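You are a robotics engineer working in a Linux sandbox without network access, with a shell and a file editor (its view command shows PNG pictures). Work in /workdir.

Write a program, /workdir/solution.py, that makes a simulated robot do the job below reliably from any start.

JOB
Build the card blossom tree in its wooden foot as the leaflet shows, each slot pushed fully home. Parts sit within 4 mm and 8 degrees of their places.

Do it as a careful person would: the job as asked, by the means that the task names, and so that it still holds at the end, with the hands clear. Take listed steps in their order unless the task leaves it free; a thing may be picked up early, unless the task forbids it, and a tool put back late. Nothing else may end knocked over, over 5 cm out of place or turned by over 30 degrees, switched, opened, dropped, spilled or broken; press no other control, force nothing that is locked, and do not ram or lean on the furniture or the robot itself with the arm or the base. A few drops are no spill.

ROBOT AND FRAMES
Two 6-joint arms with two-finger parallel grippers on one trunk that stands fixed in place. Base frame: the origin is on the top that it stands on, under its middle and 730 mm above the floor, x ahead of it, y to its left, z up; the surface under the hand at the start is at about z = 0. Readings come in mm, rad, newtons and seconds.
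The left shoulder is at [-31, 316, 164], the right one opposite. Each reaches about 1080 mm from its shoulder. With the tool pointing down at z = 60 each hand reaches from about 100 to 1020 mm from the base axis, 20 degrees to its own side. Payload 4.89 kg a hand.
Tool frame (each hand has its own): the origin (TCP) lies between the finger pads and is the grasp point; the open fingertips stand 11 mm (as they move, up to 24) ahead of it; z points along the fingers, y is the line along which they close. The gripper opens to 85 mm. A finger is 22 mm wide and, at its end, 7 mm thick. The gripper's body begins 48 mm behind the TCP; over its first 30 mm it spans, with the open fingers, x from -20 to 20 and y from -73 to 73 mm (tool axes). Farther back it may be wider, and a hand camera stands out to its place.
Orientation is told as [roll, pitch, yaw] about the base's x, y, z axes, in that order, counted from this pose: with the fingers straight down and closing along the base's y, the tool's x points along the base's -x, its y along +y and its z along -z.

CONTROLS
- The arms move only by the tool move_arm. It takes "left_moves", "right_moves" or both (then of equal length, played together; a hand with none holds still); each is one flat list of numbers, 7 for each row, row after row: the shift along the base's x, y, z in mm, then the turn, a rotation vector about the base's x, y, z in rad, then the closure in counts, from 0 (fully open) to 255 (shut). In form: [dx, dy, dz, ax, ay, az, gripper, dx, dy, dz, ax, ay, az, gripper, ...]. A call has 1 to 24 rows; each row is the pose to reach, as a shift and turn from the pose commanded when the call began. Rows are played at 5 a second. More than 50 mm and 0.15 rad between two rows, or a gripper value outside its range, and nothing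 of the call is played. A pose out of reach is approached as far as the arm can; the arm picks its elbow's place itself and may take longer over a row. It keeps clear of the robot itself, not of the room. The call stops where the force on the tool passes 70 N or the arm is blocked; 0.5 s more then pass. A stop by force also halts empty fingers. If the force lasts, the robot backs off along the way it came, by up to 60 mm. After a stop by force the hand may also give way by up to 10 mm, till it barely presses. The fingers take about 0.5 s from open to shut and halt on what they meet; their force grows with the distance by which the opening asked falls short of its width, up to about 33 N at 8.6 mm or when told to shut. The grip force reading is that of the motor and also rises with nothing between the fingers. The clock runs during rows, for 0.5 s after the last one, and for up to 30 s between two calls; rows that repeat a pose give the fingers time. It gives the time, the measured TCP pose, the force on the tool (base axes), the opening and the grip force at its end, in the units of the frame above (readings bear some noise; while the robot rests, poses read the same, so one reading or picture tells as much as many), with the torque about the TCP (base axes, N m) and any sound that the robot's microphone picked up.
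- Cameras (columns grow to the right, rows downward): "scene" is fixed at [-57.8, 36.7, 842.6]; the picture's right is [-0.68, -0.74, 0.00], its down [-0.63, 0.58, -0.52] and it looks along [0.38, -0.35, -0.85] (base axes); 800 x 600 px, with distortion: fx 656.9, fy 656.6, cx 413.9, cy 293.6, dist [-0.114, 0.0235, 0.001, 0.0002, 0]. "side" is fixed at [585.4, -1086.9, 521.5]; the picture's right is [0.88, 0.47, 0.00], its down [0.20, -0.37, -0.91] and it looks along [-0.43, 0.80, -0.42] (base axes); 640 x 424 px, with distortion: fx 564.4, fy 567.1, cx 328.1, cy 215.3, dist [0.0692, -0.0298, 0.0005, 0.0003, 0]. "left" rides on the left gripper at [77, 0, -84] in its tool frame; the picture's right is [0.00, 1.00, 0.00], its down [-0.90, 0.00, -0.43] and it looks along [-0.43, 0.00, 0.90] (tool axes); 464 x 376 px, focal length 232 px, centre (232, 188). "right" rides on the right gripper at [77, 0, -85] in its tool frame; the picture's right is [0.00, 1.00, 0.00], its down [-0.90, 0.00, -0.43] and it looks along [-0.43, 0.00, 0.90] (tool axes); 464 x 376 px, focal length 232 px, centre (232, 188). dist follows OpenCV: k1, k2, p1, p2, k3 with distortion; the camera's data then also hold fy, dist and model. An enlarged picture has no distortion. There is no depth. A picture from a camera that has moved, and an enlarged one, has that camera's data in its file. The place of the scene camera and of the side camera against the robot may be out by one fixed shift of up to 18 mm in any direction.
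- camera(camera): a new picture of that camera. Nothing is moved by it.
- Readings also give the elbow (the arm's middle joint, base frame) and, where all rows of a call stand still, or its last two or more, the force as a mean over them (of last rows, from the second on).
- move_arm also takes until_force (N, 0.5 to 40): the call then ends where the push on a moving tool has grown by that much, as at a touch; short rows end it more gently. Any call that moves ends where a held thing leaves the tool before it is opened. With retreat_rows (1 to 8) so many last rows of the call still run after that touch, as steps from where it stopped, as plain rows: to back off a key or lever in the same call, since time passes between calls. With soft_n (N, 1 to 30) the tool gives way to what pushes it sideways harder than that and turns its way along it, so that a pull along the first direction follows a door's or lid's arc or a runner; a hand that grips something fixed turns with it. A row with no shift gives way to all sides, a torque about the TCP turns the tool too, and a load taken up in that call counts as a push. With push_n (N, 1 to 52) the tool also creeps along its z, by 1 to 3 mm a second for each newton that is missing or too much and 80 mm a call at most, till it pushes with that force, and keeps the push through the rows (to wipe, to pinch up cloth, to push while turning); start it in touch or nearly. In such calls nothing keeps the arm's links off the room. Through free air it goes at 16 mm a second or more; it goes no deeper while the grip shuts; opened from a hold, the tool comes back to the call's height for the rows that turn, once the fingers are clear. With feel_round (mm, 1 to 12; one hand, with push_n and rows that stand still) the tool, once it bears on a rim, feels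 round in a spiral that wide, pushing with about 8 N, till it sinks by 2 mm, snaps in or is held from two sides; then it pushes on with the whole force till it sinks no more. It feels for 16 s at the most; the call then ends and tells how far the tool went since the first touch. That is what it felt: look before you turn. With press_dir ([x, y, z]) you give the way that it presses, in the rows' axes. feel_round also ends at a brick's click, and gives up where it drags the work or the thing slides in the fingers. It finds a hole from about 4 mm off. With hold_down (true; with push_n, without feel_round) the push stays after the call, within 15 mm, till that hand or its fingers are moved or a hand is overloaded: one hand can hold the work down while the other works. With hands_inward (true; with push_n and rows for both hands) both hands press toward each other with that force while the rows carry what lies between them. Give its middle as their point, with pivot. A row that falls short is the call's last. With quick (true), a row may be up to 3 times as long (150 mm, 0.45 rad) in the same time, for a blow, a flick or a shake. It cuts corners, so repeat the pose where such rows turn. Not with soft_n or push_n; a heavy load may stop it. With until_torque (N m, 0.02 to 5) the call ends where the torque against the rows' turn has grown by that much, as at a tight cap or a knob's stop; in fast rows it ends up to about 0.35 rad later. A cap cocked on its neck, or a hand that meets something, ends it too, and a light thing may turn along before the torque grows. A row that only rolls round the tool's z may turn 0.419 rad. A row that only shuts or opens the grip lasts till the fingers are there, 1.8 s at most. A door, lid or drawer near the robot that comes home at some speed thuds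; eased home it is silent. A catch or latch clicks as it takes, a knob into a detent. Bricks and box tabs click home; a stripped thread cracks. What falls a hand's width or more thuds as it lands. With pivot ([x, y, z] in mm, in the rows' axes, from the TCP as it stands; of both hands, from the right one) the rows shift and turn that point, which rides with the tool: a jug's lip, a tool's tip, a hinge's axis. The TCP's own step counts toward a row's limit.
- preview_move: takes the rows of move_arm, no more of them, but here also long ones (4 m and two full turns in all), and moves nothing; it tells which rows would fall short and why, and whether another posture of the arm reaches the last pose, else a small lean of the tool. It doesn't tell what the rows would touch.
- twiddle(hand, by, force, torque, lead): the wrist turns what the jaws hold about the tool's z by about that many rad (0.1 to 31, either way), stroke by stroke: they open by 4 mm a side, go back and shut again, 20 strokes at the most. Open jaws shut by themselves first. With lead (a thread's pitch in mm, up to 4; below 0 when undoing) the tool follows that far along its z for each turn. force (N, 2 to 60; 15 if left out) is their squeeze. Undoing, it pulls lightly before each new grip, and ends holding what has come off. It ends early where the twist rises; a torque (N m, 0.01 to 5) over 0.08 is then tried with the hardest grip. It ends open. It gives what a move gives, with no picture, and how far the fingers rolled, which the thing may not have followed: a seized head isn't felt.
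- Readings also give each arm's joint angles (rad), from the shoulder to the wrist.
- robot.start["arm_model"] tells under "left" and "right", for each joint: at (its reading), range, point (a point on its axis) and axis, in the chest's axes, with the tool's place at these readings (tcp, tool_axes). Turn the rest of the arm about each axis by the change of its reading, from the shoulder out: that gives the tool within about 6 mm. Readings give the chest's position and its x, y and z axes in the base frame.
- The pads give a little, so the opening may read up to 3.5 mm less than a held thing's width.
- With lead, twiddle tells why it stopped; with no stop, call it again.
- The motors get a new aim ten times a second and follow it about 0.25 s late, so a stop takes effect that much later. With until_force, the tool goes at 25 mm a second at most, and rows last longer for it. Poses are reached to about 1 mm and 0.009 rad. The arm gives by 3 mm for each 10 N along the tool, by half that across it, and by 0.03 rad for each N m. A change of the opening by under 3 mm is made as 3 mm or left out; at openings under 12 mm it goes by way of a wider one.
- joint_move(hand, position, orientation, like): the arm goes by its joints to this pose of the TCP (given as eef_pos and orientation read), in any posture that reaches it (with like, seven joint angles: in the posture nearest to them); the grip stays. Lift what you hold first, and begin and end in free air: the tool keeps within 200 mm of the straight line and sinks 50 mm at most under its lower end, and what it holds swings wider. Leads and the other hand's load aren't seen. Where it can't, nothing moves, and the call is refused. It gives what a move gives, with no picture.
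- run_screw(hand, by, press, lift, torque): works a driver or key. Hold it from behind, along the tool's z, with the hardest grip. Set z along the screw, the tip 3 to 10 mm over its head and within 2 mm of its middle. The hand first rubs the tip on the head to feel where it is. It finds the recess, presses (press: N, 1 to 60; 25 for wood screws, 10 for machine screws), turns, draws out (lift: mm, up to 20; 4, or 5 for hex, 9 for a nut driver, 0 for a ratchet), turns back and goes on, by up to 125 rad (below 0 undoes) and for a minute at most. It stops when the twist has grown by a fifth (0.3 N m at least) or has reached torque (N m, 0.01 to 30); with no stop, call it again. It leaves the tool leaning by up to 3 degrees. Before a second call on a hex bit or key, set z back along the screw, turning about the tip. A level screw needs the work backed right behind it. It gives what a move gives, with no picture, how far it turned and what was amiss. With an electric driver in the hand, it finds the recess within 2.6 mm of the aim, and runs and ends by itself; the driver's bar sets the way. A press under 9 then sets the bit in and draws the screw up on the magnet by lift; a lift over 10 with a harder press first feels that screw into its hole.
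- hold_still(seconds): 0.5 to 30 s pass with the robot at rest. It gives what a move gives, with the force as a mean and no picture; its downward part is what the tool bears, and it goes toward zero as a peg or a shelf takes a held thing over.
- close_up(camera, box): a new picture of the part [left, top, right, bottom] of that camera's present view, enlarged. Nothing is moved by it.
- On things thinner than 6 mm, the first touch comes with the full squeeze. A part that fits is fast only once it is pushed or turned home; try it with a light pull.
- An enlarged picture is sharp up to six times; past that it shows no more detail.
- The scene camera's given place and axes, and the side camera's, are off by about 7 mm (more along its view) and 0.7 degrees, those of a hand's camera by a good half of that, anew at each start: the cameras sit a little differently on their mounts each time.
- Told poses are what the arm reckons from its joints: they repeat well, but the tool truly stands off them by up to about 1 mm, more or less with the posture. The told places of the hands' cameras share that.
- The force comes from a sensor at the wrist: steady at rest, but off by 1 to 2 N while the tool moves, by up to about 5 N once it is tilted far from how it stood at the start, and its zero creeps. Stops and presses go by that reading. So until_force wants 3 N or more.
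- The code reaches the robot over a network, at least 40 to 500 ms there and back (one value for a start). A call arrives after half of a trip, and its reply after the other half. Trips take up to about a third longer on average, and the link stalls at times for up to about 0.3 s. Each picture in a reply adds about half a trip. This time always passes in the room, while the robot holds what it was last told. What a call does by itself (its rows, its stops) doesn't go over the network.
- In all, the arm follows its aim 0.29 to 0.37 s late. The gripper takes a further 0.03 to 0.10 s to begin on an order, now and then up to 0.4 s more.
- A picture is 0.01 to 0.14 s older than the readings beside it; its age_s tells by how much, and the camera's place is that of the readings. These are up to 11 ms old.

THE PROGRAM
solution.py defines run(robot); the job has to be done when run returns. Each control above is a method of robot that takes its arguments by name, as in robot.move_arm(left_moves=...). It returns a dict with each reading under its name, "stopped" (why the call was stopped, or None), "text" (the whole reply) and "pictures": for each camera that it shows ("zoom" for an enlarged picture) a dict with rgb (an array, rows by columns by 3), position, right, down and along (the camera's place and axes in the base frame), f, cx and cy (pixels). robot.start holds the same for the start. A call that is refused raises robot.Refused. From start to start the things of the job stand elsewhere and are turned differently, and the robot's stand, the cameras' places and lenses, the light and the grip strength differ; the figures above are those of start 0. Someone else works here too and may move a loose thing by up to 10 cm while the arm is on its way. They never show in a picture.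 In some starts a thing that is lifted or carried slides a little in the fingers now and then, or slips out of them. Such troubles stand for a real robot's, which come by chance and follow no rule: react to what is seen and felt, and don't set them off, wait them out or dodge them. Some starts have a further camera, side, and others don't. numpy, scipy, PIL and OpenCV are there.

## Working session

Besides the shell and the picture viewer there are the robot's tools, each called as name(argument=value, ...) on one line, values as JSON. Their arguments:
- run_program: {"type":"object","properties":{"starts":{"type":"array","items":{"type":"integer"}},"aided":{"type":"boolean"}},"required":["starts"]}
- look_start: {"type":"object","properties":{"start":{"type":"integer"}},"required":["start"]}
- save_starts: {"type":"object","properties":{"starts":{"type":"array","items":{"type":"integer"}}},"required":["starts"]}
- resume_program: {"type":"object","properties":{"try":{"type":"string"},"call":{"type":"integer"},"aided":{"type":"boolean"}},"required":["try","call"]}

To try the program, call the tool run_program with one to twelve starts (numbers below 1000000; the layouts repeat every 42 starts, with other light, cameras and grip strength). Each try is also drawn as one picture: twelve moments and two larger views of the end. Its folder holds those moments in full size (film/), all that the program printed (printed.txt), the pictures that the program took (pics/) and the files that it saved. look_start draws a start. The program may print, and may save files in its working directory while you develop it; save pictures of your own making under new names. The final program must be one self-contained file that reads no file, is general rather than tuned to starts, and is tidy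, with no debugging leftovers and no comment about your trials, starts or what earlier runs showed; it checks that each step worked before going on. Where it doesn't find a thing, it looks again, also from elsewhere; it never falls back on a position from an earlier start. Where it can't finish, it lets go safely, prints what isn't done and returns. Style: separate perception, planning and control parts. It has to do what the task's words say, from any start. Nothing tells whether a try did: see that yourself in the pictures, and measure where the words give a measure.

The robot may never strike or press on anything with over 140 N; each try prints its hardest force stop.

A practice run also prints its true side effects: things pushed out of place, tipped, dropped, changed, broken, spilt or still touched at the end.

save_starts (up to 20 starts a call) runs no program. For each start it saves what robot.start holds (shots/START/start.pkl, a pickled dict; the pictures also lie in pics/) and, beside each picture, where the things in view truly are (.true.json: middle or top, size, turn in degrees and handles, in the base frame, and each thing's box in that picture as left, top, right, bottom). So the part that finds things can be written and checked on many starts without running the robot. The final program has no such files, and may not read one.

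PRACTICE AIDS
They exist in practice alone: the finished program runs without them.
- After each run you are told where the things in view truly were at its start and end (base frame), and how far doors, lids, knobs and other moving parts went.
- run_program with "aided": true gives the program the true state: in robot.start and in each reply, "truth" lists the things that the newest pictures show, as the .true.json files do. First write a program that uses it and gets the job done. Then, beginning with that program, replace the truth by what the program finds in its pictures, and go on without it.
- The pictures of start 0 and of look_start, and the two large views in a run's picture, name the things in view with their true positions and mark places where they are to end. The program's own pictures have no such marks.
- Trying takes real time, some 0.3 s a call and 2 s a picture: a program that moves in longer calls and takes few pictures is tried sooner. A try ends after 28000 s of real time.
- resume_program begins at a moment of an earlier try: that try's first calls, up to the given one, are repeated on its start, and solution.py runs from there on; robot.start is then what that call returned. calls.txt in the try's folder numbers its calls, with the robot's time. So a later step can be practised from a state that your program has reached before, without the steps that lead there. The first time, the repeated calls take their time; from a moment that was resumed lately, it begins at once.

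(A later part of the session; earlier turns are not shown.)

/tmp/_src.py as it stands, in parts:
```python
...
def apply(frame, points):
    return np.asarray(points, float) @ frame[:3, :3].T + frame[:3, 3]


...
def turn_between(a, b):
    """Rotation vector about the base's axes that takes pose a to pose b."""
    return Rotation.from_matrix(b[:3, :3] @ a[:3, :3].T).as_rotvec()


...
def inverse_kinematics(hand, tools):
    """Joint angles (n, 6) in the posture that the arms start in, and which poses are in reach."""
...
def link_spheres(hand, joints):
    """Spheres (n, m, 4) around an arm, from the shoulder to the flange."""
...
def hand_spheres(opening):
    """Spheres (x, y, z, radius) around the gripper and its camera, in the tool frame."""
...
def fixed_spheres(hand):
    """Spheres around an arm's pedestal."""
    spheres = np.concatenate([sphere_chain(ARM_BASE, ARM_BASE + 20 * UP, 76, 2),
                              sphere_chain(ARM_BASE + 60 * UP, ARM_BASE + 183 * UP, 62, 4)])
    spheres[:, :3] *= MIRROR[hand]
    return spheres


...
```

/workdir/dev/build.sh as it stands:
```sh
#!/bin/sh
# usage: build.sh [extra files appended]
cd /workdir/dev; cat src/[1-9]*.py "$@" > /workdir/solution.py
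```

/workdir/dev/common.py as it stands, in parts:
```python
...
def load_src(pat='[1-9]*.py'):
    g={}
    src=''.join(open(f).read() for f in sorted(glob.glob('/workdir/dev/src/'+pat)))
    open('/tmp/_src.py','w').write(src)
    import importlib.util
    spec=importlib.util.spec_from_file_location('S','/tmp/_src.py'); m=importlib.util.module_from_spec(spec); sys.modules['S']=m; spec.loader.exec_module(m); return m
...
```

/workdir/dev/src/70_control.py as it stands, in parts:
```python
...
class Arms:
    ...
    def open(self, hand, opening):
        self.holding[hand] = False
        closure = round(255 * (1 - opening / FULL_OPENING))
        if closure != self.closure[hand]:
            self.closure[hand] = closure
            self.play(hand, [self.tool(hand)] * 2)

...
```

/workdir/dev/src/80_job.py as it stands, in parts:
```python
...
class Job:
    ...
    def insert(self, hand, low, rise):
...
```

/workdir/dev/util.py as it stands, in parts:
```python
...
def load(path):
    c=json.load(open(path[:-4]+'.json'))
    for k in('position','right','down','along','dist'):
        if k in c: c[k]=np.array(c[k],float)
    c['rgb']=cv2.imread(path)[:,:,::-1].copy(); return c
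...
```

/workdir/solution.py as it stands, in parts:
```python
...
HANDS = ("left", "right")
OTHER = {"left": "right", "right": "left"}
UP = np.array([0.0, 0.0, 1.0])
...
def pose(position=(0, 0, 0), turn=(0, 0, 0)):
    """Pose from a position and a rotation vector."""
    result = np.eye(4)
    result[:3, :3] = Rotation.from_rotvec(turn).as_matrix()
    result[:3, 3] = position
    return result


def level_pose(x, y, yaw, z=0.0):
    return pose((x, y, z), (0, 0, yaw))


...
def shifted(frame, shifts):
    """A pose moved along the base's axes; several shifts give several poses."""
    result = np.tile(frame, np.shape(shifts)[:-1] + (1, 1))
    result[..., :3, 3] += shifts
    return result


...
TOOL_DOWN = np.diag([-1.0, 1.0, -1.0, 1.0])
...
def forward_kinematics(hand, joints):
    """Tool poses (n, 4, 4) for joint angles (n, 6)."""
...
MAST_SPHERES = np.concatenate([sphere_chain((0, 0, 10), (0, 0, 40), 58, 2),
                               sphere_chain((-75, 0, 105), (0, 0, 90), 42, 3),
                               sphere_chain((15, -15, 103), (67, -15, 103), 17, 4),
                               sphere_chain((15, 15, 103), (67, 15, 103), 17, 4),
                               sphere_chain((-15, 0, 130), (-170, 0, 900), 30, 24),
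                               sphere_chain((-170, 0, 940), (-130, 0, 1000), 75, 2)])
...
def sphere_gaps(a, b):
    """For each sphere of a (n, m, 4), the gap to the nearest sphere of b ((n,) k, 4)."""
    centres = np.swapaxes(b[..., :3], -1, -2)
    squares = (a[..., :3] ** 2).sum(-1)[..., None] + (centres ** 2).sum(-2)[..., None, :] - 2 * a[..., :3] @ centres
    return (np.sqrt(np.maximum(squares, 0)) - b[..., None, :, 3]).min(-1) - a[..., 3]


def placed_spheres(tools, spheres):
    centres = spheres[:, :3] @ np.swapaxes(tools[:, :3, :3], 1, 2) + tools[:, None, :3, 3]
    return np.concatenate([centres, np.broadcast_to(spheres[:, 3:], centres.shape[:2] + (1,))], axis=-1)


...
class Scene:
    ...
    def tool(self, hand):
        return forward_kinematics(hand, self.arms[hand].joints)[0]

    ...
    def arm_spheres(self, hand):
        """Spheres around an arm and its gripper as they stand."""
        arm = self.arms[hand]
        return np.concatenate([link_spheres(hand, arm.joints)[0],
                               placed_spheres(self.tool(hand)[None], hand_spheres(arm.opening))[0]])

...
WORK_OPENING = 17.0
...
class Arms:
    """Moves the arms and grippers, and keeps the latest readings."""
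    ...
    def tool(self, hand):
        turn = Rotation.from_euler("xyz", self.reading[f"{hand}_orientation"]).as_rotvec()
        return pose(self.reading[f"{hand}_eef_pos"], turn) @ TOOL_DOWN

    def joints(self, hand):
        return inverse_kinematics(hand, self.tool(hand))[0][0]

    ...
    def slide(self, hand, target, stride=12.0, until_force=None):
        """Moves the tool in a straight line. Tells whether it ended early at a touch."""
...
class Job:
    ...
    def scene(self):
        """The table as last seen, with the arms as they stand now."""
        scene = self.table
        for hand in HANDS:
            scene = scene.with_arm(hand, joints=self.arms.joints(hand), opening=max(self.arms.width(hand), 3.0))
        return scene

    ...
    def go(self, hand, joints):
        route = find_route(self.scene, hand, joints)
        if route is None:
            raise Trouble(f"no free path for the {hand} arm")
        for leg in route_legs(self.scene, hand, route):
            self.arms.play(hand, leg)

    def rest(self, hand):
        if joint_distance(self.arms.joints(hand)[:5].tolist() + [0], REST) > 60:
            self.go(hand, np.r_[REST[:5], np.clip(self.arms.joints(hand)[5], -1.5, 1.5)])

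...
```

```bash
cd /workdir && cat dev/src/80_job.py dev/stub_aided.py dev/util.py dev/common.py
```

```text
# ======================================================================================
# The job
# ======================================================================================

SURVEY_VIEWS = [((280, 20, 0), 500, -0.5, 0.3), ((300, -280, 0), 560, -0.9, 0.42),
                ((270, -500, 0), 640, -1.95, 0.62), ((230, -230, 0), 560, -2.6, 0.45)]


class Changed(Trouble):
    """Things are no longer where the plan has them."""


class Job:
    def __init__(self, robot):
        self.arms = Arms(robot)
        self.sight = Sight(robot)
        self.table = Scene({}, {hand: ArmState(self.arms.joints(hand)) for hand in HANDS}, known=False)
        self.shiftable = {"foot", "stand", *RACKS}
        self.calibrated = set()

    @property
    def scene(self):
        """The table as last seen, with the arms as they stand now."""
        scene = self.table
        for hand in HANDS:
            scene = scene.with_arm(hand, joints=self.arms.joints(hand), opening=max(self.arms.width(hand), 3.0))
        return scene

    # Getting about

    def go(self, hand, joints):
        route = find_route(self.scene, hand, joints)
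        if route is None:
            raise Trouble(f"no free path for the {hand} arm")
        for leg in route_legs(self.scene, hand, route):
            self.arms.play(hand, leg)

    def rest(self, hand):
        if joint_distance(self.arms.joints(hand)[:5].tolist() + [0], REST) > 60:
            self.go(hand, np.r_[REST[:5], np.clip(self.arms.joints(hand)[5], -1.5, 1.5)])

    def travel(self, hand, tool):
        self.rest(OTHER[hand])
        joints, reached = inverse_kinematics(hand, tool)
        if not reached[0]:
            raise Trouble(f"a pose is out of the {hand} arm's reach")
        self.go(hand, joints[0])

    # Looking

    def survey(self):
        for hand in HANDS:
            self.arms.slide(hand, shifted(self.arms.tool(hand), 150 * UP), stride=30)
            self.arms.open(hand, WORK_OPENING)
        self.rest("left")
        pictures = []
        for view in SURVEY_VIEWS:
            self.travel("left", viewing_tool(*view))
            pictures.append(self.sight.picture(self.scene, "left"))
            pictures.append(self.sight.picture(self.scene, "left", zoom=1.6))
        self.table = self.sight.find_all(self.scene, pictures)

    def calibrate(self, hand):
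        things = self.table.things
        middle = 0.65 * things["foot"].pose[:3, 3] + 0.35 * things["rack5"].pose[:3, 3] + 30 * UP
        pictures = []
        for index, azimuth in enumerate(np.radians(np.arange(-150, 151, 60))):
            for distance in ((240, 300, 380, 450), (380, 450, 300))[index % 2]:
                tool = viewing_tool(middle, distance, azimuth, 0.45)
                if reachable(self.scene, hand, tool):
                    self.travel(hand, tool)
                    pictures.append(self.sight.picture(self.scene, hand))
                    break
        self.table = self.sight.calibrate(self.scene, hand, pictures)
        self.calibrated.add(hand)

    def look(self, hand, name):
        root = self.table.root(name)
        before = self.table.things[name].pose
        self.table = self.sight.refine(self.scene, root, [self.sight.picture(self.scene, hand, root)])
        distance, angle = gap(before, self.table.things[name].pose)
        if distance > 8 or angle > 0.1:
            raise Changed(f"the {root} has moved")

    # Steps

    def hover_height(self, scene, hand, name, grasp):
        rise = access(scene, hand, name, grasp)[1]
        if rise is None:
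            raise Changed(f"no room at the seat of {name}")
        return rise

    def take_hold(self, hand, name, grasp):
        """Shuts the fingers on a seated part, and tells the height that frees it."""
        rise = self.hover_height(self.scene, hand, name, grasp)
        self.arms.open(hand, WORK_OPENING)
        self.travel(hand, shifted(self.table.things[name].pose @ grasp.tool, rise * UP))
        self.look(hand, name)
        low = self.table.things[name].pose @ grasp.tool
        self.arms.settle(hand, shifted(low, rise * UP))
        if self.arms.slide(hand, low, stride=5.0, until_force=6):
            raise Trouble(f"the fingers met something on their way to {name}")
        self.arms.settle(hand, low)
        if not self.arms.grip(hand):
            raise Trouble(f"the fingers missed {name}")
        return rise

    def pick(self, step):
        rise = self.take_hold(step.hand, step.part, step.grasp)
        self.table = self.table.taken(step.hand, step.part, inverse(step.grasp.tool))
        self.arms.slide(step.hand, shifted(self.arms.tool(step.hand), rise * UP), stride=8.0)

    def place(self, step):
        hand = step.hand
        grasp = Grasp(inverse(self.table.arms[hand].hold), 0.0)

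        def seat_tool():
            return self.table.things[step.on].pose @ step.seat @ grasp.tool

        rise = self.hover_height(self.scene.seated(step.part, step.on, step.seat), hand, step.part, grasp)
        self.travel(hand, shifted(seat_tool(), rise * UP))
        self.look(hand, step.on)
        self.arms.settle(hand, shifted(seat_tool(), rise * UP))
        self.insert(hand, seat_tool(), rise)
        self.arms.open(hand, WORK_OPENING)
        self.table = self.table.seated(step.part, step.on, step.seat)
        self.arms.slide(hand, shifted(self.arms.tool(hand), rise * UP), stride=10.0)

    def insert(self, hand, low, rise):
        unloaded = self.arms.force(hand)
        touched = self.arms.slide(hand, shifted(low, 27 * UP), stride=4.0, until_force=5)
        touched = touched or self.arms.slide(hand, shifted(low, -2 * UP), stride=2.0, until_force=5)
        left = self.arms.tool(hand)[2, 3] - low[2, 3]
        print("in", round(left, 1), end="; ")
        if left > 7:
            self.arms.slide(hand, shifted(low, rise * UP), stride=8.0)
            raise Trouble("the part bears on the rim of its slot")

    def push_foot(self, step):
        hand = step.hand
        self.shiftable.discard("foot")
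        self.arms.open(hand, PUSH_OPENING)
        self.travel(hand, push_line(self.table, step)[0])
        self.look(hand, "foot")
        high, low, end = push_line(self.table, step)
        self.arms.settle(hand, high)
        if self.arms.slide(hand, low, stride=5.0, until_force=6):
            raise Trouble("the fingers met something on their way to the foot's side")
        self.arms.slide(hand, end, stride=4.0, until_force=30)
        self.table = self.table.moved("foot", self.table.things["foot"].pose @ pose(step.shift))
        back = blend(end, low, PUSH_LEAD / gap(low, end)[0])
        self.arms.slide(hand, back)
        self.arms.slide(hand, shifted(back, 60 * UP))
        self.look(hand, "foot")

    def drag(self, step):
        hand, root = step.hand, self.table.root(step.part)
        self.shiftable.discard(root)
        rise = self.take_hold(hand, step.part, step.grasp)
        frame = self.table.things[root].pose
        self.arms.slide(hand, shifted(self.arms.tool(hand), 1.5 * UP))
        self.arms.slide(hand, shifted(self.arms.tool(hand), frame[:3, :3] @ step.shift), stride=3.0, until_force=12)
        self.table = self.table.moved(root, frame @ pose(step.shift))
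        self.arms.open(hand, WORK_OPENING)
        self.arms.slide(hand, shifted(self.arms.tool(hand), rise * UP), stride=10.0)
        self.look(hand, step.part)

    def perform(self, step):
        {Pick: self.pick, Place: self.place, PushFoot: self.push_foot, Drag: self.drag}[type(step)](step)

    def recover(self):
        for hand in HANDS:
            part = self.table.arms[hand].part
            if part and not self.arms.holding[hand]:
                self.table = self.table.with_thing(part, self.sight.last_seat[part]).with_arm(hand, part=None, hold=None)
            if not self.arms.holding[hand]:
                self.arms.open(hand, WORK_OPENING)
            if self.arms.tool(hand)[2, 3] < 300:
                self.arms.slide(hand, shifted(self.arms.tool(hand), 20 * UP))

    def build(self):
        self.survey()
        for _ in range(6):
            try:
                cost, steps = plan_job(self.scene, self.shiftable)
                if steps is None:
                    print("no plan")
                    return
                for hand in {step.hand for step in steps} - self.calibrated:
                    self.calibrate(hand)
                for step in steps:
                    self.perform(step)
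                break
            except Trouble as trouble:
                print("trouble:", trouble)
                self.recover()
        for azimuth in (-0.8, -2.4, 0.8):
            tool = viewing_tool(self.table.things["foot"].pose[:3, 3] + 140 * UP, 330, azimuth, 0.8)
            if reachable(self.scene, "left", tool):
                self.travel("left", tool)
                self.look("left", "foot")
        for hand in HANDS:
            self.rest(hand)


def run(robot):
    Job(robot).build()


# ---------------- development stub: truth instead of perception ----------------
import pickle, time
LOG=[]
class Sight:
    def __init__(self, robot):
        self.robot=robot; self.truth=[]; self.last_seat={}; self.seen=[]
    def picture(self, scene, hand, root=None, zoom=1.0):
        camera=scene.tool(hand)@CAMERA_MOUNT
        box=np.r_[CAMERA_SIZE/2*(1-1/zoom),CAMERA_SIZE/2*(1+1/zoom)]
        if root:
            P=np.concatenate([apply(scene.things[n].pose, scene.things[n].shape.top if isinstance(scene.things[n].shape,Box) else scene.things[n].shape.spheres()[:,:3]) for n in scene.group(root)])
            L=apply(inverse(camera),P); L=L[L[:,2]>30]; uv=L[:,:2]/L[:,2:]*CAMERA_FOCAL+CAMERA_SIZE/2
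            lo,hi=np.clip(uv.min(0)-14,0,CAMERA_SIZE),np.clip(uv.max(0)+14,0,CAMERA_SIZE)
            half=CAMERA_SIZE/2*((hi-lo)/CAMERA_SIZE).max(); mid=np.clip((lo+hi)/2,half,CAMERA_SIZE-half); box=np.r_[mid-half,mid+half]
        if box[2]-box[0]>440: r=self.robot.camera(camera=hand); pic=r['pictures'][hand]
        else: r=self.robot.close_up(camera=hand,box=box.tolist()); pic=r['pictures']['zoom']
        self.truth=r.get('truth',[]); self.seen+=self.truth
        LOG.append(dict(hand=hand,root=root,zoom=zoom,truth=self.truth,
            things={n:(t.kind,t.pose,t.on,t.colour) for n,t in scene.things.items()},arms={h:(a.joints,a.opening,a.part,a.hold) for h,a in scene.arms.items()}))
        part=scene.arms[hand].part
        if part:
            t=self.match(scene,part,scene.pose_of(part),40)
            if t:
                d=np.array(t['centre'])-apply(scene.pose_of(part),scene.things[part].shape.centre)
                if np.abs(d).max()>2.2 or t['tilt']>1: print('  HELD',part,d.round(1),'tilt',t['tilt'],'yaw',t['yaw'],round(np.degrees(yaw_of(scene.pose_of(part)))))
        return pic
    NAMES={'foot':'tree foot','short':'short trunk card','tall':'tall trunk card','disc':'blossom disc','stand':'trunk stand','leaflet':'leaflet'}
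    def match(self,scene,name,frame,limit,truth=None):
        thing=scene.things[name]; c=apply(frame,thing.shape.centre)
        L=[t for t in truth or self.truth if t['name']==self.NAMES.get(thing.kind) and np.linalg.norm(t['centre']-c)<limit]
        return min(L,key=lambda t:np.linalg.norm(t['centre']-c)) if L else None
    def find_all(self, scene, pictures):
        th=list({(t['name'],tuple(t['centre'])):t for t in self.seen+self.robot.start['truth']}.values())
        g=lambda n:[t for t in th if t['name']==n]
        P=lambda t,dy=0:level_pose(t['centre'][0],t['centre'][1],np.radians(t['yaw']+dy))
        T={'foot':Thing('foot',P(g('tree foot')[0]))}
        a,b=g('short trunk card')[0],g('tall trunk card')[0]
        c=(np.array(a['centre'])+b['centre'])/2; st=level_pose(c[0],c[1],np.radians(a['yaw']))
        T['stand']=Thing('stand',st); T['short']=Thing('short',st@stand_seat(0),'stand'); T['tall']=Thing('tall',st@stand_seat(1),'stand')
        groups=[[t] for t in g('blossom disc')]
        while len(groups)>2:
            i,j=min(itertools.combinations(range(len(groups)),2),key=lambda ij:min(np.linalg.norm(np.array(t['centre'])-u['centre']) for u in groups[ij[0]] for t in groups[ij[1]]))
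            groups[i]+=groups.pop(j)
        for gr in groups:
            r='rack%d'%len(gr); C=np.array([t['centre'] for t in gr]); c=C.mean(0); v=np.linalg.svd(C-c)[2][0]; v*=np.sign(v[0]); rp=level_pose(c[0],c[1],np.arctan2(v[1],v[0])-np.pi/2)
            T[r]=Thing(r,rp)
            for i in range(len(gr)): T[f'{r}.{i}']=Thing('disc',rp@rack_seat(r,i),r,{5:['pink','white','white','pink','yellow'],4:['white','pink','pink','white']}[len(gr)][i])
        T['leaflet']=Thing('leaflet',P(min([t for t in g('leaflet') if t['centre'][1]<200] or [{'centre':[560,-300],'yaw':-90}],key=lambda t:t['centre'][1]),90))
        self.last_seat=dict(T)
        return replace(scene,things=T,known=True)
    def calibrate(self, scene, hand, pictures):
        return scene
    def refine(self, scene, root, pictures):
        for n in scene.group(root):
            th=scene.things[n]
            if th.on in CARDS: continue
            t=self.match(scene,n,th.pose,19 if th.kind=='disc' else 150)
            if not t:
                continue
            d=np.array(t['centre'])-apply(th.pose,th.shape.centre); dy=wrap(np.radians(t['yaw'])-yaw_of(th.pose),np.pi/2 if n=='foot' else np.pi)
            if np.abs(d).max()>3 or abs(dy)>0.03: print('  MOVED',n,d.round(1),round(np.degrees(dy),1))
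            if th.on in RACKS and np.abs(d).max()<1.2: continue
            if n=='tall' and th.on=='foot' or n=='short' and scene.things['tall'].on=='foot': continue
            d[2]=0; new=shifted(th.pose,d)
            if abs(dy)>0.0088: new=new@level_pose(0,0,dy)
            scene=scene.moved(n,new)
            if th.on not in ('foot',): self.last_seat[n]=scene.things[n]
        return scene
_perform=Job.perform
def perform(self,step):
    if not isinstance(step,Place): print(f"{step.hand[0]}:{getattr(step,'part','push')}",end=' ')
    try: _perform(self,step)
    except Lost:
        r=self.arms.robot.camera(camera=step.hand); print('LOST at',self.arms.tool(step.hand)[:3,3],[(t['name'][:5],t['centre'],t['yaw'],t['tilt']) for t in r['truth'] if t['name'] in('blossom disc','short trunk card','tall trunk card') and t['tilt']>2]); raise
Job.perform=perform
MOVES=[]
_play=Arms.play
def play(self,hand,tools,until_force=None):
    import sys
    before=self.tool(hand)
    try: return _play(self,hand,tools,until_force)
    finally:
        r=self.reading; f=sys._getframe(1); names=[]
        while f and len(names)<5: names.append(f.f_code.co_name); f=f.f_back
        MOVES.append(dict(hand=hand,before=before,aim=tools[-1],n=len(tools),got=self.tool(hand),force=self.force(hand),torque=r.get(hand+'_ft_torque'),width=self.width(hand),stopped=r['stopped'],clock=r['clock'],by=names,text=[l for l in r.get('text','').split('\n') if not l.startswith(('left','right','chest','clock'))],truth=r.get('truth'),part=self.holding[hand]))
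Arms.play=play
def run(robot):
    t=time.time(); job=Job(robot)
    try: job.build()
    finally:
        pickle.dump(LOG,open('log.pkl','wb')); pickle.dump(MOVES,open('moves.pkl','wb')); print('real',round(time.time()-t),'clock',job.arms.reading['clock'])
import json,cv2,numpy as np,glob
def load(path):
    c=json.load(open(path[:-4]+'.json'))
    for k in('position','right','down','along','dist'):
        if k in c: c[k]=np.array(c[k],float)
    c['rgb']=cv2.imread(path)[:,:,::-1].copy(); return c
def pics(run): return sorted(glob.glob(f'/workdir/runs/{run}*/pics/*.png'))
def proj(c,P):
    P=np.asarray(P,float)-c['position']
    z=P@c['along']; return np.stack([c['cx']+c['f']*(P@c['right'])/z, c['cy']+c['f']*(P@c['down'])/z],-1)
def rect(c,o,ex,ey,xr,yr,res):
    x=np.arange(xr[0],xr[1],res); y=np.arange(yr[1],yr[0],-res)
    P=np.array(o,float)+x[None,:,None]*np.array(ex)+y[:,None,None]*np.array(ey)
    uv=(proj(c,P)-0.5).astype(np.float32)
    return cv2.remap(c['rgb'],uv[...,0],uv[...,1],cv2.INTER_CUBIC)
import sys,pickle,glob,json,os,time
def load_src(pat='[1-9]*.py'):
    g={}
    src=''.join(open(f).read() for f in sorted(glob.glob('/workdir/dev/src/'+pat)))
    open('/tmp/_src.py','w').write(src)
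    import importlib.util
    spec=importlib.util.spec_from_file_location('S','/tmp/_src.py'); m=importlib.util.module_from_spec(spec); sys.modules['S']=m; spec.loader.exec_module(m); return m
def truth(s):
    th={}
    for f in glob.glob(f'/workdir/shots/{s}/pics/*.true.json'):
        for t in json.load(open(f))['things']:
            th[(t['name'],tuple(t['centre']))]=t
    return list(th.values())
LAYOUTS=[s for s in range(42) if s!=36]
def true_scene(S,s):
    np=S.np
    th=truth(s); d=pickle.load(open(f'/workdir/shots/{s}/start.pkl','rb'))
    g=lambda n:[t for t in th if t['name']==n]
    P=lambda t,dy=0:S.level_pose(t['centre'][0],t['centre'][1],np.radians(t['yaw']+dy))
    T={}
    T['foot']=S.Thing('foot',P(g('tree foot')[0]))
    a,b=g('short trunk card')[0],g('tall trunk card')[0]
    c=(np.array(a['centre'])+b['centre'])/2; st=S.level_pose(c[0],c[1],np.radians(a['yaw']))
    T['stand']=S.Thing('stand',st); T['short']=S.Thing('short',st@S.stand_seat(0),'stand'); T['tall']=S.Thing('tall',st@S.stand_seat(1),'stand')
    ds=g('blossom disc'); ds.sort(key=lambda t:0)
    groups=[]
    for t in ds:
        for gr in groups:
            if any(np.linalg.norm(np.array(t['centre'])-u['centre'])<45 for u in gr): gr.append(t);break
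        else: groups.append([t])
    while len(groups)>2:
        for i,j in S.itertools.combinations(range(len(groups)),2):
            if any(np.linalg.norm(np.array(t['centre'])-u['centre'])<45 for u in groups[i] for t in groups[j]): groups[i]+=groups.pop(j);break
    for gr in groups:
        r='rack%d'%len(gr); c=np.mean([t['centre'] for t in gr],0); rp=S.level_pose(c[0],c[1],np.radians(gr[0]['yaw']))
        T[r]=S.Thing(r,rp)
        for i in range(len(gr)): T[f'{r}.{i}']=S.Thing('disc',rp@S.rack_seat(r,i),r,{5:['pink','white','white','pink','yellow'],4:['white','pink','pink','white']}[len(gr)][i])
    L=[t for t in g('leaflet') if t['centre'][1]<200] or [{'centre':[560,-300],'yaw':-90}]
    T['leaflet']=S.Thing('leaflet',P(L[0],90))
    return S.Scene(T,{h:S.ArmState(np.delete(d['arm_model'][h]['at'],2)) for h in S.HANDS}),d
def log_scene(S,e):
    return S.Scene({n:S.Thing(*t) for n,t in e['things'].items()},{h:S.ArmState(*a) for h,a in e['arms'].items()})
```

```bash
cd /workdir && ls runs | tail -20 && cat > dev/moves.py <<'EOF'
import sys,pickle,glob,numpy as np
sys.path.insert(0,'/workdir/dev')
from common import *
S=load_src('[1-3]*.py')
np.set_printoptions(precision=2,suppress=True,linewidth=200)
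def show(run,a=0,b=None,filt=None):
    M=pickle.load(open(glob.glob(f'/workdir/runs/{run}/moves.pkl')[0],'rb'))
    for i,m in list(enumerate(M))[a:b]:
        if filt and not filt(m): continue
        d=m['got'][:3,3]-m['aim'][:3,3]; r=S.turn_between(m['aim'],m['got'])*1000
        print(i,m['hand'][0],'/'.join(m['by'][:3]),'n',m['n'],'t',round(m['clock'],1),'z',m['got'][2,3].round(1),'err',d.round(1),r.round(0),'F',m['force'].round(1),'w',m['width'],(m['stopped'] or '')[:40])
    return M
if __name__=='__main__':
    show(sys.argv[1],int(sys.argv[2]),int(sys.argv[3]) if len(sys.argv)>3 else None)
EOF
python dev/moves.py 018_start31 -4; python - <<'EOF'
import sys; sys.path.insert(0,'/workdir/dev')
from moves import *
for r in ['018_start31','018_start2','018_start40']:
    M=pickle.load(open(f'/workdir/runs/{r}/moves.pkl','rb'))
    for i,m in enumerate(M):
        if np.linalg.norm(m['got'][:3,3]-m['aim'][:3,3])>15 and not m['stopped']:
            print(r,i,m['n'],m['clock']-M[i-1]['clock'],m['text'])
            for k in ('before','aim','got'): print('  ',k,S.inverse_kinematics(m['hand'],m[k])[0][0],m[k][:3,3])
EOF
```

```text
011_start14
011_start15
012_start11
013_start11
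013_start2
013_start27
013_start31
014_start11
014_start31
015_start31
016_start31
017_start31
018_start14
018_start2
018_start20
018_start27
018_start28
018_start31
018_start35
018_start40
62 l go/travel/take_hold n 3 t 219.9 z 282.4 err [-4.   9.2 24. ] [ 3.  2. -1.] F [-0.6  0.6 -0.3] w 17.1 
63 l <genexpr>/slide/recover n 2 t 221.2 z 289.5 err [  0.2   0.1 -12.9] [0. 0. 0.] F [ 0.   0.2 -0.6] w 17.1 
64 l go/travel/take_hold n 3 t 226.5 z 284.9 err [-3.   7.7 26.5] [ 3.  2. -1.] F [-0.4  0.2 -0.6] w 17.1 
65 l <genexpr>/slide/recover n 2 t 227.6 z 284.8 err [  0.    0.1 -20.1] [0. 0. 0.] F [-0.2  0.3 -0.3] w 17.1 
018_start31 60 22 5.200000000000017 []
   before [ 1.25 -0.3   0.9   0.6   1.57 -2.94] [ -4.7 191.5 651.6]
   aim [ 1.25  1.07  0.37  1.95  1.69 -2.94] [ 267.82 -529.91  258.39]
   got [ 1.25  1.03  0.38  1.91  1.68 -2.94] [ 262.9 -518.9  279.7]
018_start31 62 3 6.200000000000017 []
   before [ 1.25  1.03  0.35  1.89  1.68 -2.94] [ 263.  -517.8  288.2]
   aim [ 1.25  1.07  0.37  1.95  1.69 -2.94] [ 267.82 -529.91  258.39]
   got [ 1.25  1.03  0.38  1.92  1.69 -2.94] [ 263.8 -520.7  282.4]
018_start31 64 3 5.300000000000011 []
   before [ 1.25  1.04  0.34  1.89  1.69 -2.94] [ 264.  -520.6  289.5]
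   aim [ 1.25  1.07  0.37  1.95  1.69 -2.94] [ 267.82 -529.91  258.39]
   got [ 1.25  1.05  0.34  1.9   1.69 -2.94] [ 264.8 -522.2  284.9]
018_start31 65 2 1.0999999999999943 []
   before [ 1.25  1.05  0.34  1.9   1.69 -2.94] [ 264.8 -522.2  284.9]
   aim [ 1.25  1.09  0.22  1.81  1.69 -2.94] [ 264.8 -522.2  304.9]
   got [ 1.25  1.05  0.34  1.9   1.69 -2.94] [ 264.8 -522.1  284.8]
018_start2 37 14 1.3999999999999773 []
   before [1.22 0.81 1.12 2.12 1.41 2.29] [ 180.9 -407.7  102.6]
   aim [1.22 0.88 1.19 2.27 1.4  2.44] [ 176.44 -406.39   33.32]
   got [1.22 0.82 1.13 2.14 1.41 2.31] [ 180.6 -407.7   95.3]
018_start40 39 9 1.0 []
   before [1.2  0.92 1.08 2.24 1.46 2.73] [ 218.5 -430.6   47.9]
   aim [1.19 0.87 1.21 2.33 1.46 2.72] [ 219.4  -400.61   33.32]
   got [1.2  0.92 1.08 2.24 1.46 2.73] [ 218.5 -430.5   48. ]
```

```bash
cd /workdir && python dev/moves.py 018_start2 34 40; python dev/moves.py 018_start40 35 42; cat runs/018_start2/printed.txt | head; tail -5 runs/018_start2/calls.txt | cut -c1-600; python - <<'EOF'
import sys; sys.path.insert(0,'/workdir/dev')
from moves import *
for r,a,b in [('018_start31',58,61),('018_start2',35,39),('018_start40',36,41)]:
    M=pickle.load(open(f'/workdir/runs/{r}/moves.pkl','rb'))
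    for i,m in list(enumerate(M))[a:b]:
        print(r,i,m['n'],round(m['clock']-M[i-1]['clock'],1),m['text'],m['stopped'])
        for k in ('before','aim','got'): print('  ',k,S.inverse_kinematics(m['hand'],m[k])[0][0],m[k][:3,3])
EOF
```

```text
34 l <genexpr>/slide/settle n 3 t 150.8 z 102.6 err [ 4.5 -1.3  9.3] [  -3.  -38. -144.] F [1.5 0.8 1.2] w 52.5 
35 l <genexpr>/slide/settle n 3 t 152.1 z 102.6 err [ 4.5 -1.3  9.3] [  -3.  -38. -144.] F [1.5 1.1 1.4] w 52.5 
36 l <genexpr>/slide/settle n 3 t 153.3 z 102.6 err [ 4.5 -1.3  9.3] [  -3.  -38. -144.] F [1.6 1.1 1.4] w 52.5 
37 l <genexpr>/slide/push_foot n 14 t 154.7 z 95.3 err [ 4.2 -1.3 62. ] [  -2.  -37. -127.] F [0.8 0.9 1.4] w 52.5 
38 l open/recover/build n 2 t 156.3 z 95.2 err [ 0.   0.  -0.1] [0. 0. 0.] F [1.5 1.1 1.3] w 16.3 
39 l <genexpr>/slide/recover n 2 t 157.7 z 115.7 err [0.2 0.2 0.5] [-0. -2.  0.] F [1.6 0.9 0.7] w 16.3 
35 l <genexpr>/slide/settle n 1 t 131.4 z 93.3 err [-0.6  0.4 -0. ] [-0. -5. -4.] F [1.4 0.2 0.1] w 51.9 
36 l <genexpr>/slide/settle n 1 t 132.3 z 93.1 err [-0.1 -0.5 -0.2] [ 9. -0.  6.] F [0.8 0.  0.3] w 51.9 
37 l <genexpr>/slide/settle n 1 t 133.3 z 93.9 err [-0.3  0.1  0.6] [-5.  0. -3.] F [0.9 0.  0.3] w 51.9 
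38 l <genexpr>/slide/push_foot n 13 t 136.2 z 47.9 err [ 0.7 -0.  14.6] [-3.  2. -4.] F [ 1.2 -0.4  0.5] w 51.9 
39 l <genexpr>/slide/push_foot n 9 t 137.2 z 48.0 err [ -0.9 -29.9  14.7] [-3.  2. -4.] F [ 1.1 -0.4  0.9] w 51.9 
40 l open/recover/build n 2 t 138.7 z 47.9 err [ 0.   0.  -0.1] [0. 0. 9.] F [ 0.9 -0.4  0.4] w 16.8 
41 l <genexpr>/slide/recover n 2 t 139.9 z 68.3 err [-0.3  0.3  0.4] [0. 0. 0.] F [0.7 0.2 0. ] w 16.8 
l:push trouble: the left arm fell short of its aim
no plan
real 199 clock 157.7
55 152.1 s move_arm
56 153.3 s move_arm
57 154.7 s move_arm
58 156.3 s move_arm
59 157.7 s move_arm
018_start31 58 15 4.0 [] None
   before [ 0.52 -0.42  1.48  0.93  1.58 -0.04] [ 198.4 -189.3  491.4]
   aim [ 2.1  -0.3   0.9   0.6   1.57 -0.04] [-154.49 -318.68  651.55]
   got [ 2.1  -0.3   0.9   0.6   1.57 -0.04] [-154.2 -318.9  651.8]
018_start31 59 19 4.8 [] None
   before [ 2.1  -0.3   0.9   0.6   1.57 -0.41] [-154.5  319.3  652. ]
   aim [ 1.25 -0.3   0.9   0.6   1.57 -2.94] [ -4.58 191.74 651.55]
   got [ 1.25 -0.3   0.9   0.6   1.57 -2.94] [ -4.7 191.5 651.6]
018_start31 60 22 5.2 [] None
   before [ 1.25 -0.3   0.9   0.6   1.57 -2.94] [ -4.7 191.5 651.6]
   aim [ 1.25  1.07  0.37  1.95  1.69 -2.94] [ 267.82 -529.91  258.39]
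   got [ 1.25  1.03  0.38  1.91  1.68 -2.94] [ 262.9 -518.9  279.7]
018_start2 35 3 1.3 [] None
   before [1.22 0.81 1.12 2.12 1.41 2.29] [ 180.9 -407.7  102.6]
   aim [1.22 0.81 1.15 2.16 1.4  2.44] [ 176.44 -406.39   93.32]
   got [1.22 0.81 1.12 2.12 1.41 2.29] [ 180.9 -407.7  102.6]
018_start2 36 3 1.2 [] None
   before [1.22 0.81 1.12 2.12 1.41 2.29] [ 180.9 -407.7  102.6]
   aim [1.22 0.81 1.15 2.16 1.4  2.44] [ 176.44 -406.39   93.32]
   got [1.22 0.81 1.12 2.12 1.41 2.29] [ 180.9 -407.7  102.6]
018_start2 37 14 1.4 [] None
   before [1.22 0.81 1.12 2.12 1.41 2.29] [ 180.9 -407.7  102.6]
   aim [1.22 0.88 1.19 2.27 1.4  2.44] [ 176.44 -406.39   33.32]
   got [1.22 0.82 1.13 2.14 1.41 2.31] [ 180.6 -407.7   95.3]
018_start2 38 2 1.6 [] None
   before [1.22 0.82 1.13 2.14 1.41 2.31] [ 180.6 -407.7   95.3]
   aim [1.22 0.82 1.13 2.14 1.41 2.31] [ 180.6 -407.7   95.3]
   got [1.22 0.82 1.13 2.14 1.41 2.31] [ 180.6 -407.7   95.2]
018_start40 36 1 0.9 [] None
   before [1.2  0.88 1.04 2.16 1.47 2.73] [ 217.2 -430.2   93.3]
   aim [1.2  0.88 1.04 2.15 1.46 2.73] [ 217.83 -430.57   93.32]
   got [1.2  0.88 1.03 2.14 1.47 2.74] [ 217.7 -431.1   93.1]
018_start40 37 1 1.0 [] None
   before [1.2  0.88 1.03 2.14 1.47 2.74] [ 217.7 -431.1   93.1]
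   aim [1.2  0.88 1.04 2.15 1.46 2.73] [ 217.83 -430.57   93.32]
   got [1.2  0.87 1.04 2.16 1.46 2.73] [ 217.5 -430.5   93.9]
018_start40 38 13 2.9 [] None
   before [1.2  0.87 1.04 2.16 1.46 2.73] [ 217.5 -430.5   93.9]
   aim [1.2  0.94 1.08 2.26 1.46 2.73] [ 217.83 -430.57   33.32]
   got [1.2  0.92 1.08 2.24 1.46 2.73] [ 218.5 -430.6   47.9]
018_start40 39 9 1.0 [] None
   before [1.2  0.92 1.08 2.24 1.46 2.73] [ 218.5 -430.6   47.9]
   aim [1.19 0.87 1.21 2.33 1.46 2.72] [ 219.4  -400.61   33.32]
   got [1.2  0.92 1.08 2.24 1.46 2.73] [ 218.5 -430.5   48. ]
018_start40 40 2 1.5 [] None
   before [1.2  0.92 1.08 2.24 1.46 2.73] [ 218.5 -430.5   48. ]
   aim [1.2  0.92 1.08 2.24 1.46 2.73] [ 218.5 -430.5   48. ]
   got [1.2  0.92 1.08 2.24 1.46 2.74] [ 218.5 -430.5   47.9]
```

```bash
cd /workdir && python - <<'EOF'
import sys; sys.path.insert(0,'/workdir/dev')
from moves import *
for r,i in [('018_start31',60),('018_start31',64),('018_start2',35),('018_start2',37),('018_start40',38)]:
    M=pickle.load(open(f'/workdir/runs/{r}/moves.pkl','rb'))
    m=M[i]; h=m['hand']
    o=[x for x in M[:i] if x['hand']!=h][-1]
    qo=S.inverse_kinematics(o['hand'],o['got'])[0]
    for k in('got','aim'):
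        q=S.inverse_kinematics(h,m[k])[0]
        L=S.link_spheres(h,q)[0]; hs=S.hand_spheres(m['width']); G=np.c_[S.apply(m[k],hs[:,:3]),hs[:,3]]
        out=[]
        for an,A in(('link',L),('hand',G)):
            for bn,B in(('mast',S.MAST_SPHERES),('ped',S.fixed_spheres(o['hand'])),('olink',S.link_spheres(o['hand'],qo)[0])):
                D=np.linalg.norm(A[:,None,:3]-B[None,:,:3],axis=-1)-A[:,None,3]-B[None,:,3]
                a,b=np.unravel_index(D.argmin(),D.shape); out.append(f'{an}{a}-{bn}{b} {D.min():.0f}')
        print(r,i,k,qo[0].round(2),out)
EOF
tail -12 runs/018_start31/calls.txt; tail -32 runs/018_start40/calls.txt | tr '\n' ';'
```

```text
018_start31 60 got [ 2.1  -0.3   0.9   0.6   1.57 -0.04] ['link19-mast20 14', 'link44-ped5 182', 'link41-olink20 70', 'hand33-mast18 468', 'hand15-ped5 141', 'hand35-olink16 132']
018_start31 60 aim [ 2.1  -0.3   0.9   0.6   1.57 -0.04] ['link19-mast20 14', 'link37-ped5 163', 'link41-olink20 76', 'hand33-mast18 476', 'hand15-ped5 130', 'hand35-olink16 149']
018_start31 64 got [ 2.1  -0.3   0.9   0.6   1.57 -0.04] ['link19-mast20 14', 'link44-ped5 186', 'link41-olink20 68', 'hand33-mast18 471', 'hand15-ped5 145', 'hand35-olink16 128']
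018_start31 64 aim [ 2.1  -0.3   0.9   0.6   1.57 -0.04] ['link19-mast20 14', 'link37-ped5 163', 'link41-olink20 76', 'hand33-mast18 476', 'hand15-ped5 130', 'hand35-olink16 149']
018_start2 35 got [ 2.09 -0.3   0.9   0.6   1.57 -1.5 ] ['link19-mast22 44', 'link44-ped5 55', 'link44-olink0 97', 'hand15-mast8 330', 'hand36-ped5 18', 'hand36-olink0 52']
018_start2 35 aim [ 2.09 -0.3   0.9   0.6   1.57 -1.5 ] ['link19-mast22 43', 'link44-ped5 49', 'link44-olink0 91', 'hand15-mast8 321', 'hand10-ped4 10', 'hand11-olink0 50']
018_start2 37 got [ 2.09 -0.3   0.9   0.6   1.57 -1.5 ] ['link19-mast22 43', 'link44-ped5 52', 'link44-olink0 94', 'hand15-mast8 328', 'hand36-ped5 17', 'hand36-olink0 49']
018_start2 37 aim [ 2.09 -0.3   0.9   0.6   1.57 -1.5 ] ['link19-mast21 37', 'link44-ped5 36', 'link44-olink0 75', 'hand16-mast8 311', 'hand4-ped1 3', 'hand36-olink0 47']
018_start40 38 got [ 2.1  -0.3   0.9   0.6   1.57 -1.5 ] ['link19-mast21 38', 'link44-ped5 60', 'link44-olink0 98', 'hand16-mast8 341', 'hand12-ped4 31', 'hand12-olink0 71']
018_start40 38 aim [ 2.1  -0.3   0.9   0.6   1.57 -1.5 ] ['link19-mast21 36', 'link44-ped5 58', 'link44-olink0 95', 'hand16-mast8 339', 'hand12-ped3 29', 'hand12-olink0 75']
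78 192.5 s move_arm
79 192.8 s close_up
80 194.4 s move_arm
81 198.4 s move_arm
82 202.4 s move_arm
83 207.2 s move_arm
84 212.4 s move_arm
85 213.7 s move_arm
86 219.9 s move_arm
87 221.2 s move_arm
88 226.5 s move_arm
89 227.6 s move_arm
32 75.5 s move_arm;33 75.7 s camera;34 78.8 s move_arm;35 79.0 s camera;36 83.8 s move_arm;37 86.9 s move_arm;38 91.4 s move_arm;39 91.6 s camera;40 94.7 s move_arm;41 94.9 s camera;42 98.0 s move_arm;43 98.1 s camera;44 101.2 s move_arm;45 101.4 s camera;46 104.5 s move_arm;47 104.6 s camera;48 108.7 s move_arm;49 112.7 s move_arm;50 116.6 s move_arm;51 116.8 s camera;52 118.2 s move_arm;53 122.3 s move_arm;54 126.2 s move_arm;55 130.2 s move_arm;56 130.3 s close_up;57 131.4 s move_arm;58 132.3 s move_arm;59 133.3 s move_arm;60 136.2 s move_arm;61 137.2 s move_arm;62 138.7 s move_arm;63 139.9 s move_arm;
```

```bash
cd /workdir && cat > dev/x_prev.py <<'EOF'

def run(robot):
    arms=Arms(robot)
    h='left'; t=arms.tool(h); print(t[:3,3])
    for d in ([0,0,-10],[0,0,-30],[5,-11,-21],[0,-30,0],[0,30,0],[-30,0,0],[30,0,0]):
        r=robot.preview_move(left_moves=list(map(float,d))+[0,0,0,200])
        print(d,{k:v for k,v in r.items() if k not in('pictures','text')},r['text'][:500])
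EOF
dev/build.sh x_prev.py; tail -3 solution.py
```

```text
    for d in ([0,0,-10],[0,0,-30],[5,-11,-21],[0,-30,0],[0,30,0],[-30,0,0],[30,0,0]):
        r=robot.preview_move(left_moves=list(map(float,d))+[0,0,0,200])
        print(d,{k:v for k,v in r.items() if k not in('pictures','text')},r['text'][:500])
```

resume_program(try="018_start40", call=60)

```text
start 40: the program ran to its end; ended at 137 s after 7 calls; force stops 0; side effects: none; picture: runs/019_start40/film.png
truly, at the start (base frame, mm): tree foot middle [222.0, -351.0, 16.0], turned 177.0 degrees; short trunk card middle [159.0, -592.0, 93.0], turned -105.0 degrees; tall trunk card middle [227.0, -611.0, 113.0], turned -105.0 degrees; blossom disc middle [240.0, -202.0, 35.0], turned -78.0 degrees; blossom disc middle [277.0, -194.0, 35.0], turned -78.0 degrees; blossom disc middle [315.0, -186.0, 35.0], turned -78.0 degrees; blossom disc middle [352.0, -178.0, 35.0], turned -78.0 degrees; blossom disc middle [389.0, -170.0, 35.0], turned -78.0 degrees; blossom disc middle [130.0, -65.0, 35.0], turned -91.0 degrees; blossom disc middle [168.0, -65.0, 35.0], turned -91.0 degrees; blossom disc middle [206.0, -66.0, 35.0], turned -91.0 degrees; blossom disc middle [244.0, -66.0, 35.0], turned -91.0 degrees; leaflet middle [613.0, -293.0, 133.0], turned -90.0 degrees; middle post middle [375.0, 93.0, 72.0], turned 90.0 degrees; blossom rack middle [315.0, -186.0, 12.0], turned -78.0 degrees; caddy knob middle [265.0, 83.0, 19.0], turned 90.0 degrees
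truly, at the end (base frame, mm): tree foot middle [222.0, -351.0, 16.0], turned 177.0 degrees; short trunk card middle [159.0, -592.0, 93.0], turned -105.0 degrees; tall trunk card middle [227.0, -611.0, 113.0], turned -105.0 degrees; blossom disc middle [240.0, -202.0, 35.0], turned -78.0 degrees; blossom disc middle [277.0, -194.0, 35.0], turned -78.0 degrees; blossom disc middle [315.0, -186.0, 35.0], turned -78.0 degrees; blossom disc middle [352.0, -178.0, 35.0], turned -78.0 degrees; blossom disc middle [389.0, -170.0, 35.0], turned -78.0 degrees; blossom disc middle [130.0, -65.0, 35.0], turned -91.0 degrees; blossom disc middle [168.0, -65.0, 35.0], turned -91.0 degrees; blossom disc middle [206.0, -66.0, 35.0], turned -91.0 degrees; blossom disc middle [244.0, -66.0, 35.0], turned -91.0 degrees; trunk stand middle [191.0, -601.0, 15.0], turned -105.0 degrees; blossom rack middle [315.0, -186.0, 12.0], turned -78.0 degrees; blossom rack middle [187.0, -66.0, 12.0], turned -91.0 degrees; leaflet middle [613.0, -293.0, 133.0], turned -90.0 degrees
the arm would meet the robot's body; short by 10.0 mm and 0.0 rad; no clear posture reaches the last pose from here; it does with the tool turned by [-0.175, 0.192, -0.052] rad about the base axes)"} left hand would fall short: row 1 (row 1: the arm would meet the robot's body; short by 10.0 mm and 0.0 rad; no clear posture reaches the last pose from here; it does with the tool turned by [-0.175, 0.192, -0.052] rad about the base axes)
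[0, 0, -30] {'stopped': None, 'left hand would fall short': "row 1 (row 1: the arm would meet the robot's body; short by 30.0 mm and 0.0 rad; no clear posture reaches the last pose from here; it does with the tool turned by [-0.175, 0.192, -0.052] rad about the base axes)"} left hand would fall short: row 1 (row 1: the arm would meet the robot's body; short by 30.0 mm and 0.0 rad; no clear posture reaches the last pose from here; it does with the tool turned by [-0.175, 0.192, -0.052] rad about the base axes)
[5, -11, -21] {'stopped': None, 'left hand would fall short': "row 1 (row 1: the arm would meet the robot's body; short by 24.0 mm and 0.0 rad; no clear posture reaches the last pose from here; it does with the tool turned by [-0.175, 0.192, -0.052] rad about the base axes)"} left hand would fall short: row 1 (row 1: the arm would meet the robot's body; short by 24.0 mm and 0.0 rad; no clear posture reaches the last pose from here; it does with the tool turned by [-0.175, 0.192, -0.052] rad about the base axes)
[0, -30, 0] {'stopped': None, 'left hand would fall short': "row 1 (row 1: the arm would meet the robot's body; short by 30.0 mm and 0.0 rad; no clear posture reaches the last pose from here; it does with the tool turned by [-0.175, 0.192, -0.052] rad about the base axes)"} left hand would fall short: row 1 (row 1: the arm would meet the robot's body; short by 30.0 mm and 0.0 rad; no clear posture reaches the last pose from here; it does with the tool turned by [-0.175, 0.192, -0.052] rad about the base axes)
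[0, 30, 0] {'stopped': None, 'every row is in reach': ''} every row is in reach
[-30, 0, 0] {'stopped': None, 'left hand would fall short': "row 1 (row 1: the arm would meet the robot's body; short by 30.0 mm and 0.0 rad; no clear posture reaches the last pose from here)"} left hand would fall short: row 1 (row 1: the arm would meet the robot's body; short by 30.0 mm and 0.0 rad; no clear posture reaches the last pose from here)
[30, 0, 0] {'stopped': None, 'every row is in reach': ''} every row is in reach
```

```bash
cd /workdir && python - <<'EOF'
import pickle,numpy as np
for s in list(range(0,45)):
    try: d=pickle.load(open(f'shots/{s}/start.pkl','rb'))
    except: continue
    p=d['pictures']
    print(s,np.round(p['scene']['position']),'side' in p,end=' | ')
    if s%3==2: print()
print(d.keys())
EOF
```

```text
0 [-58.  37. 843.] True | 1 [-234.  152.  756.] True | 2 [  521. -1261.   864.] True | 
3 [ 438. -963.  673.] True | 4 [-203.  219.  628.] True | 5 [-211.  391. 1111.] True | 
6 [250. 154. 928.] True | 7 [-244.  213.  704.] True | 8 [  357. -1064.   646.] True | 
9 [  375. -1004.   659.] True | 10 [-203.  276.  701.] True | 11 [390. 362. 938.] True | 
12 [ 15. 178. 886.] True | 13 [ 327. -860.  622.] True | 14 [ 194. -766.  812.] True | 
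15 [410. 570. 932.] True | 16 [  448. -1247.   845.] True | 17 [-86. 195. 897.] True | 
18 [ -22. -796.  666.] True | 19 [-246.  286.  756.] True | 20 [-362.  443.  825.] True | 
21 [  83. -714.  722.] True | 22 [  -29. -1123.  1050.] True | 23 [-81. 213. 729.] True | 
24 [  285. -1395.   836.] True | 25 [ 10. 192. 784.] True | 26 [-57. 223. 846.] True | 
27 [-96. -44. 823.] True | 28 [408. 556. 608.] True | 29 [563. 659. 913.] True | 
30 [  -9. -667.  666.] True | 31 [319. 296. 840.] True | 32 [  375. -1026.   611.] True | 
33 [  264. -1065.   713.] True | 34 [  80. -868.  664.] True | 35 [-116.  145.  827.] True | 
37 [-106.   22. 1296.] True | 38 [359. 347. 896.] True | 
39 [-135.  172.  779.] True | 40 [-41. 199. 791.] True | 41 [112. 288. 793.] True | 
42 [  9. 173. 787.] True | 43 [ 353. -983.  658.] True | 44 [-169.  247.  692.] True | 
dict_keys(['stopped', 'text', 'clock', 'left_eef_pos', 'left_orientation', 'left_contact_force', 'left_ft_torque', 'left_width', 'left_grip_force', 'left_joint angles', 'left_elbow', 'right_eef_pos', 'right_orientation', 'right_contact_force', 'right_ft_torque', 'right_width', 'right_grip_force', 'right_joint angles', 'right_elbow', 'chest position', 'chest axes', 'pictures', 'arm_model'])
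```

```bash
cd /workdir && cat > dev/x_prev.py <<'EOF'

import pickle,time
def run(robot):
    job=Job(robot); arms=job.arms; t0=time.time()
    for hand in HANDS:
        arms.slide(hand, shifted(arms.tool(hand), 150 * UP), stride=30); arms.open(hand, WORK_OPENING)
    rng=np.random.default_rng(1); out=[]
    for h,N in (('left',900),('right',500)):
        o=OTHER[h]; job.rest(o)
        hub=np.array([0.5,-0.1,1.2,1.1,np.pi/2,0.0]); job.go(h,hub)
        origin=arms.tool(h); ol=job.scene.arm_spheres(o); hs=hand_spheres(17.)
        others=np.concatenate([MAST_SPHERES,fixed_spheres(o),ol])
        n=0
        while n<N:
            p=np.array([rng.uniform(-50,520),rng.uniform(-800,350),rng.uniform(25,400)]); az=rng.uniform(-np.pi,np.pi)
            tool=pose(p,np.array([np.cos(az),np.sin(az),0])*rng.uniform(0,1.05))@level_pose(0,0,rng.uniform(-np.pi,np.pi))@TOOL_DOWN
            q,ok=inverse_kinematics(h,tool)
            if not ok[0]: continue
            L=link_spheres(h,q); G=placed_spheres(tool[None],hs)
            trunk=np.concatenate([fixed_spheres(h)[None],L],1)
            g=[sphere_gaps(L[:,:20],others).min(),sphere_gaps(L[:,20:],others).min(),sphere_gaps(G,others).min(),sphere_gaps(L[:,37:],trunk[:,:22]).min(),sphere_gaps(G,trunk[:,:41]).min()]
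            k=int(np.argmin(g))
            if not -25<g[k]<(35 if k==0 else 15): continue
            if k==0 and rng.random()<0.5: continue
            q=q[0]; mid=np.r_[0.6*q[0]+0.4*hub[0] if q[0]>0.5 else q[0],hub[1:5],q[5]]
            Q=np.concatenate([np.linspace(hub,mid,7)[1:],mid+np.outer(1-np.linspace(1,0,19)[1:]**1.7,q-mid)])
            T=forward_kinematics(h,Q)
            rows=[np.r_[t[:3,3]-origin[:3,3],turn_between(origin,t),200] for t in T]
            try: txt=robot.preview_move(**{h+'_moves':np.ravel(rows).tolist()})['text']
            except robot.Refused as e: txt='REFUSED '+str(e)
            out.append((h,Q,arms.joints(o),txt)); n+=1
            if time.time()-t0>(700 if h=='left' else 1100): break
    pickle.dump(out,open('prev.pkl','wb')); print(len(out),time.time()-t0)
EOF
dev/build.sh stub_aided.py x_prev.py; tail -3 solution.py
```

```text
            out.append((h,Q,arms.joints(o),txt)); n+=1
            if time.time()-t0>(700 if h=='left' else 1100): break
    pickle.dump(out,open('prev.pkl','wb')); print(len(out),time.time()-t0)
```

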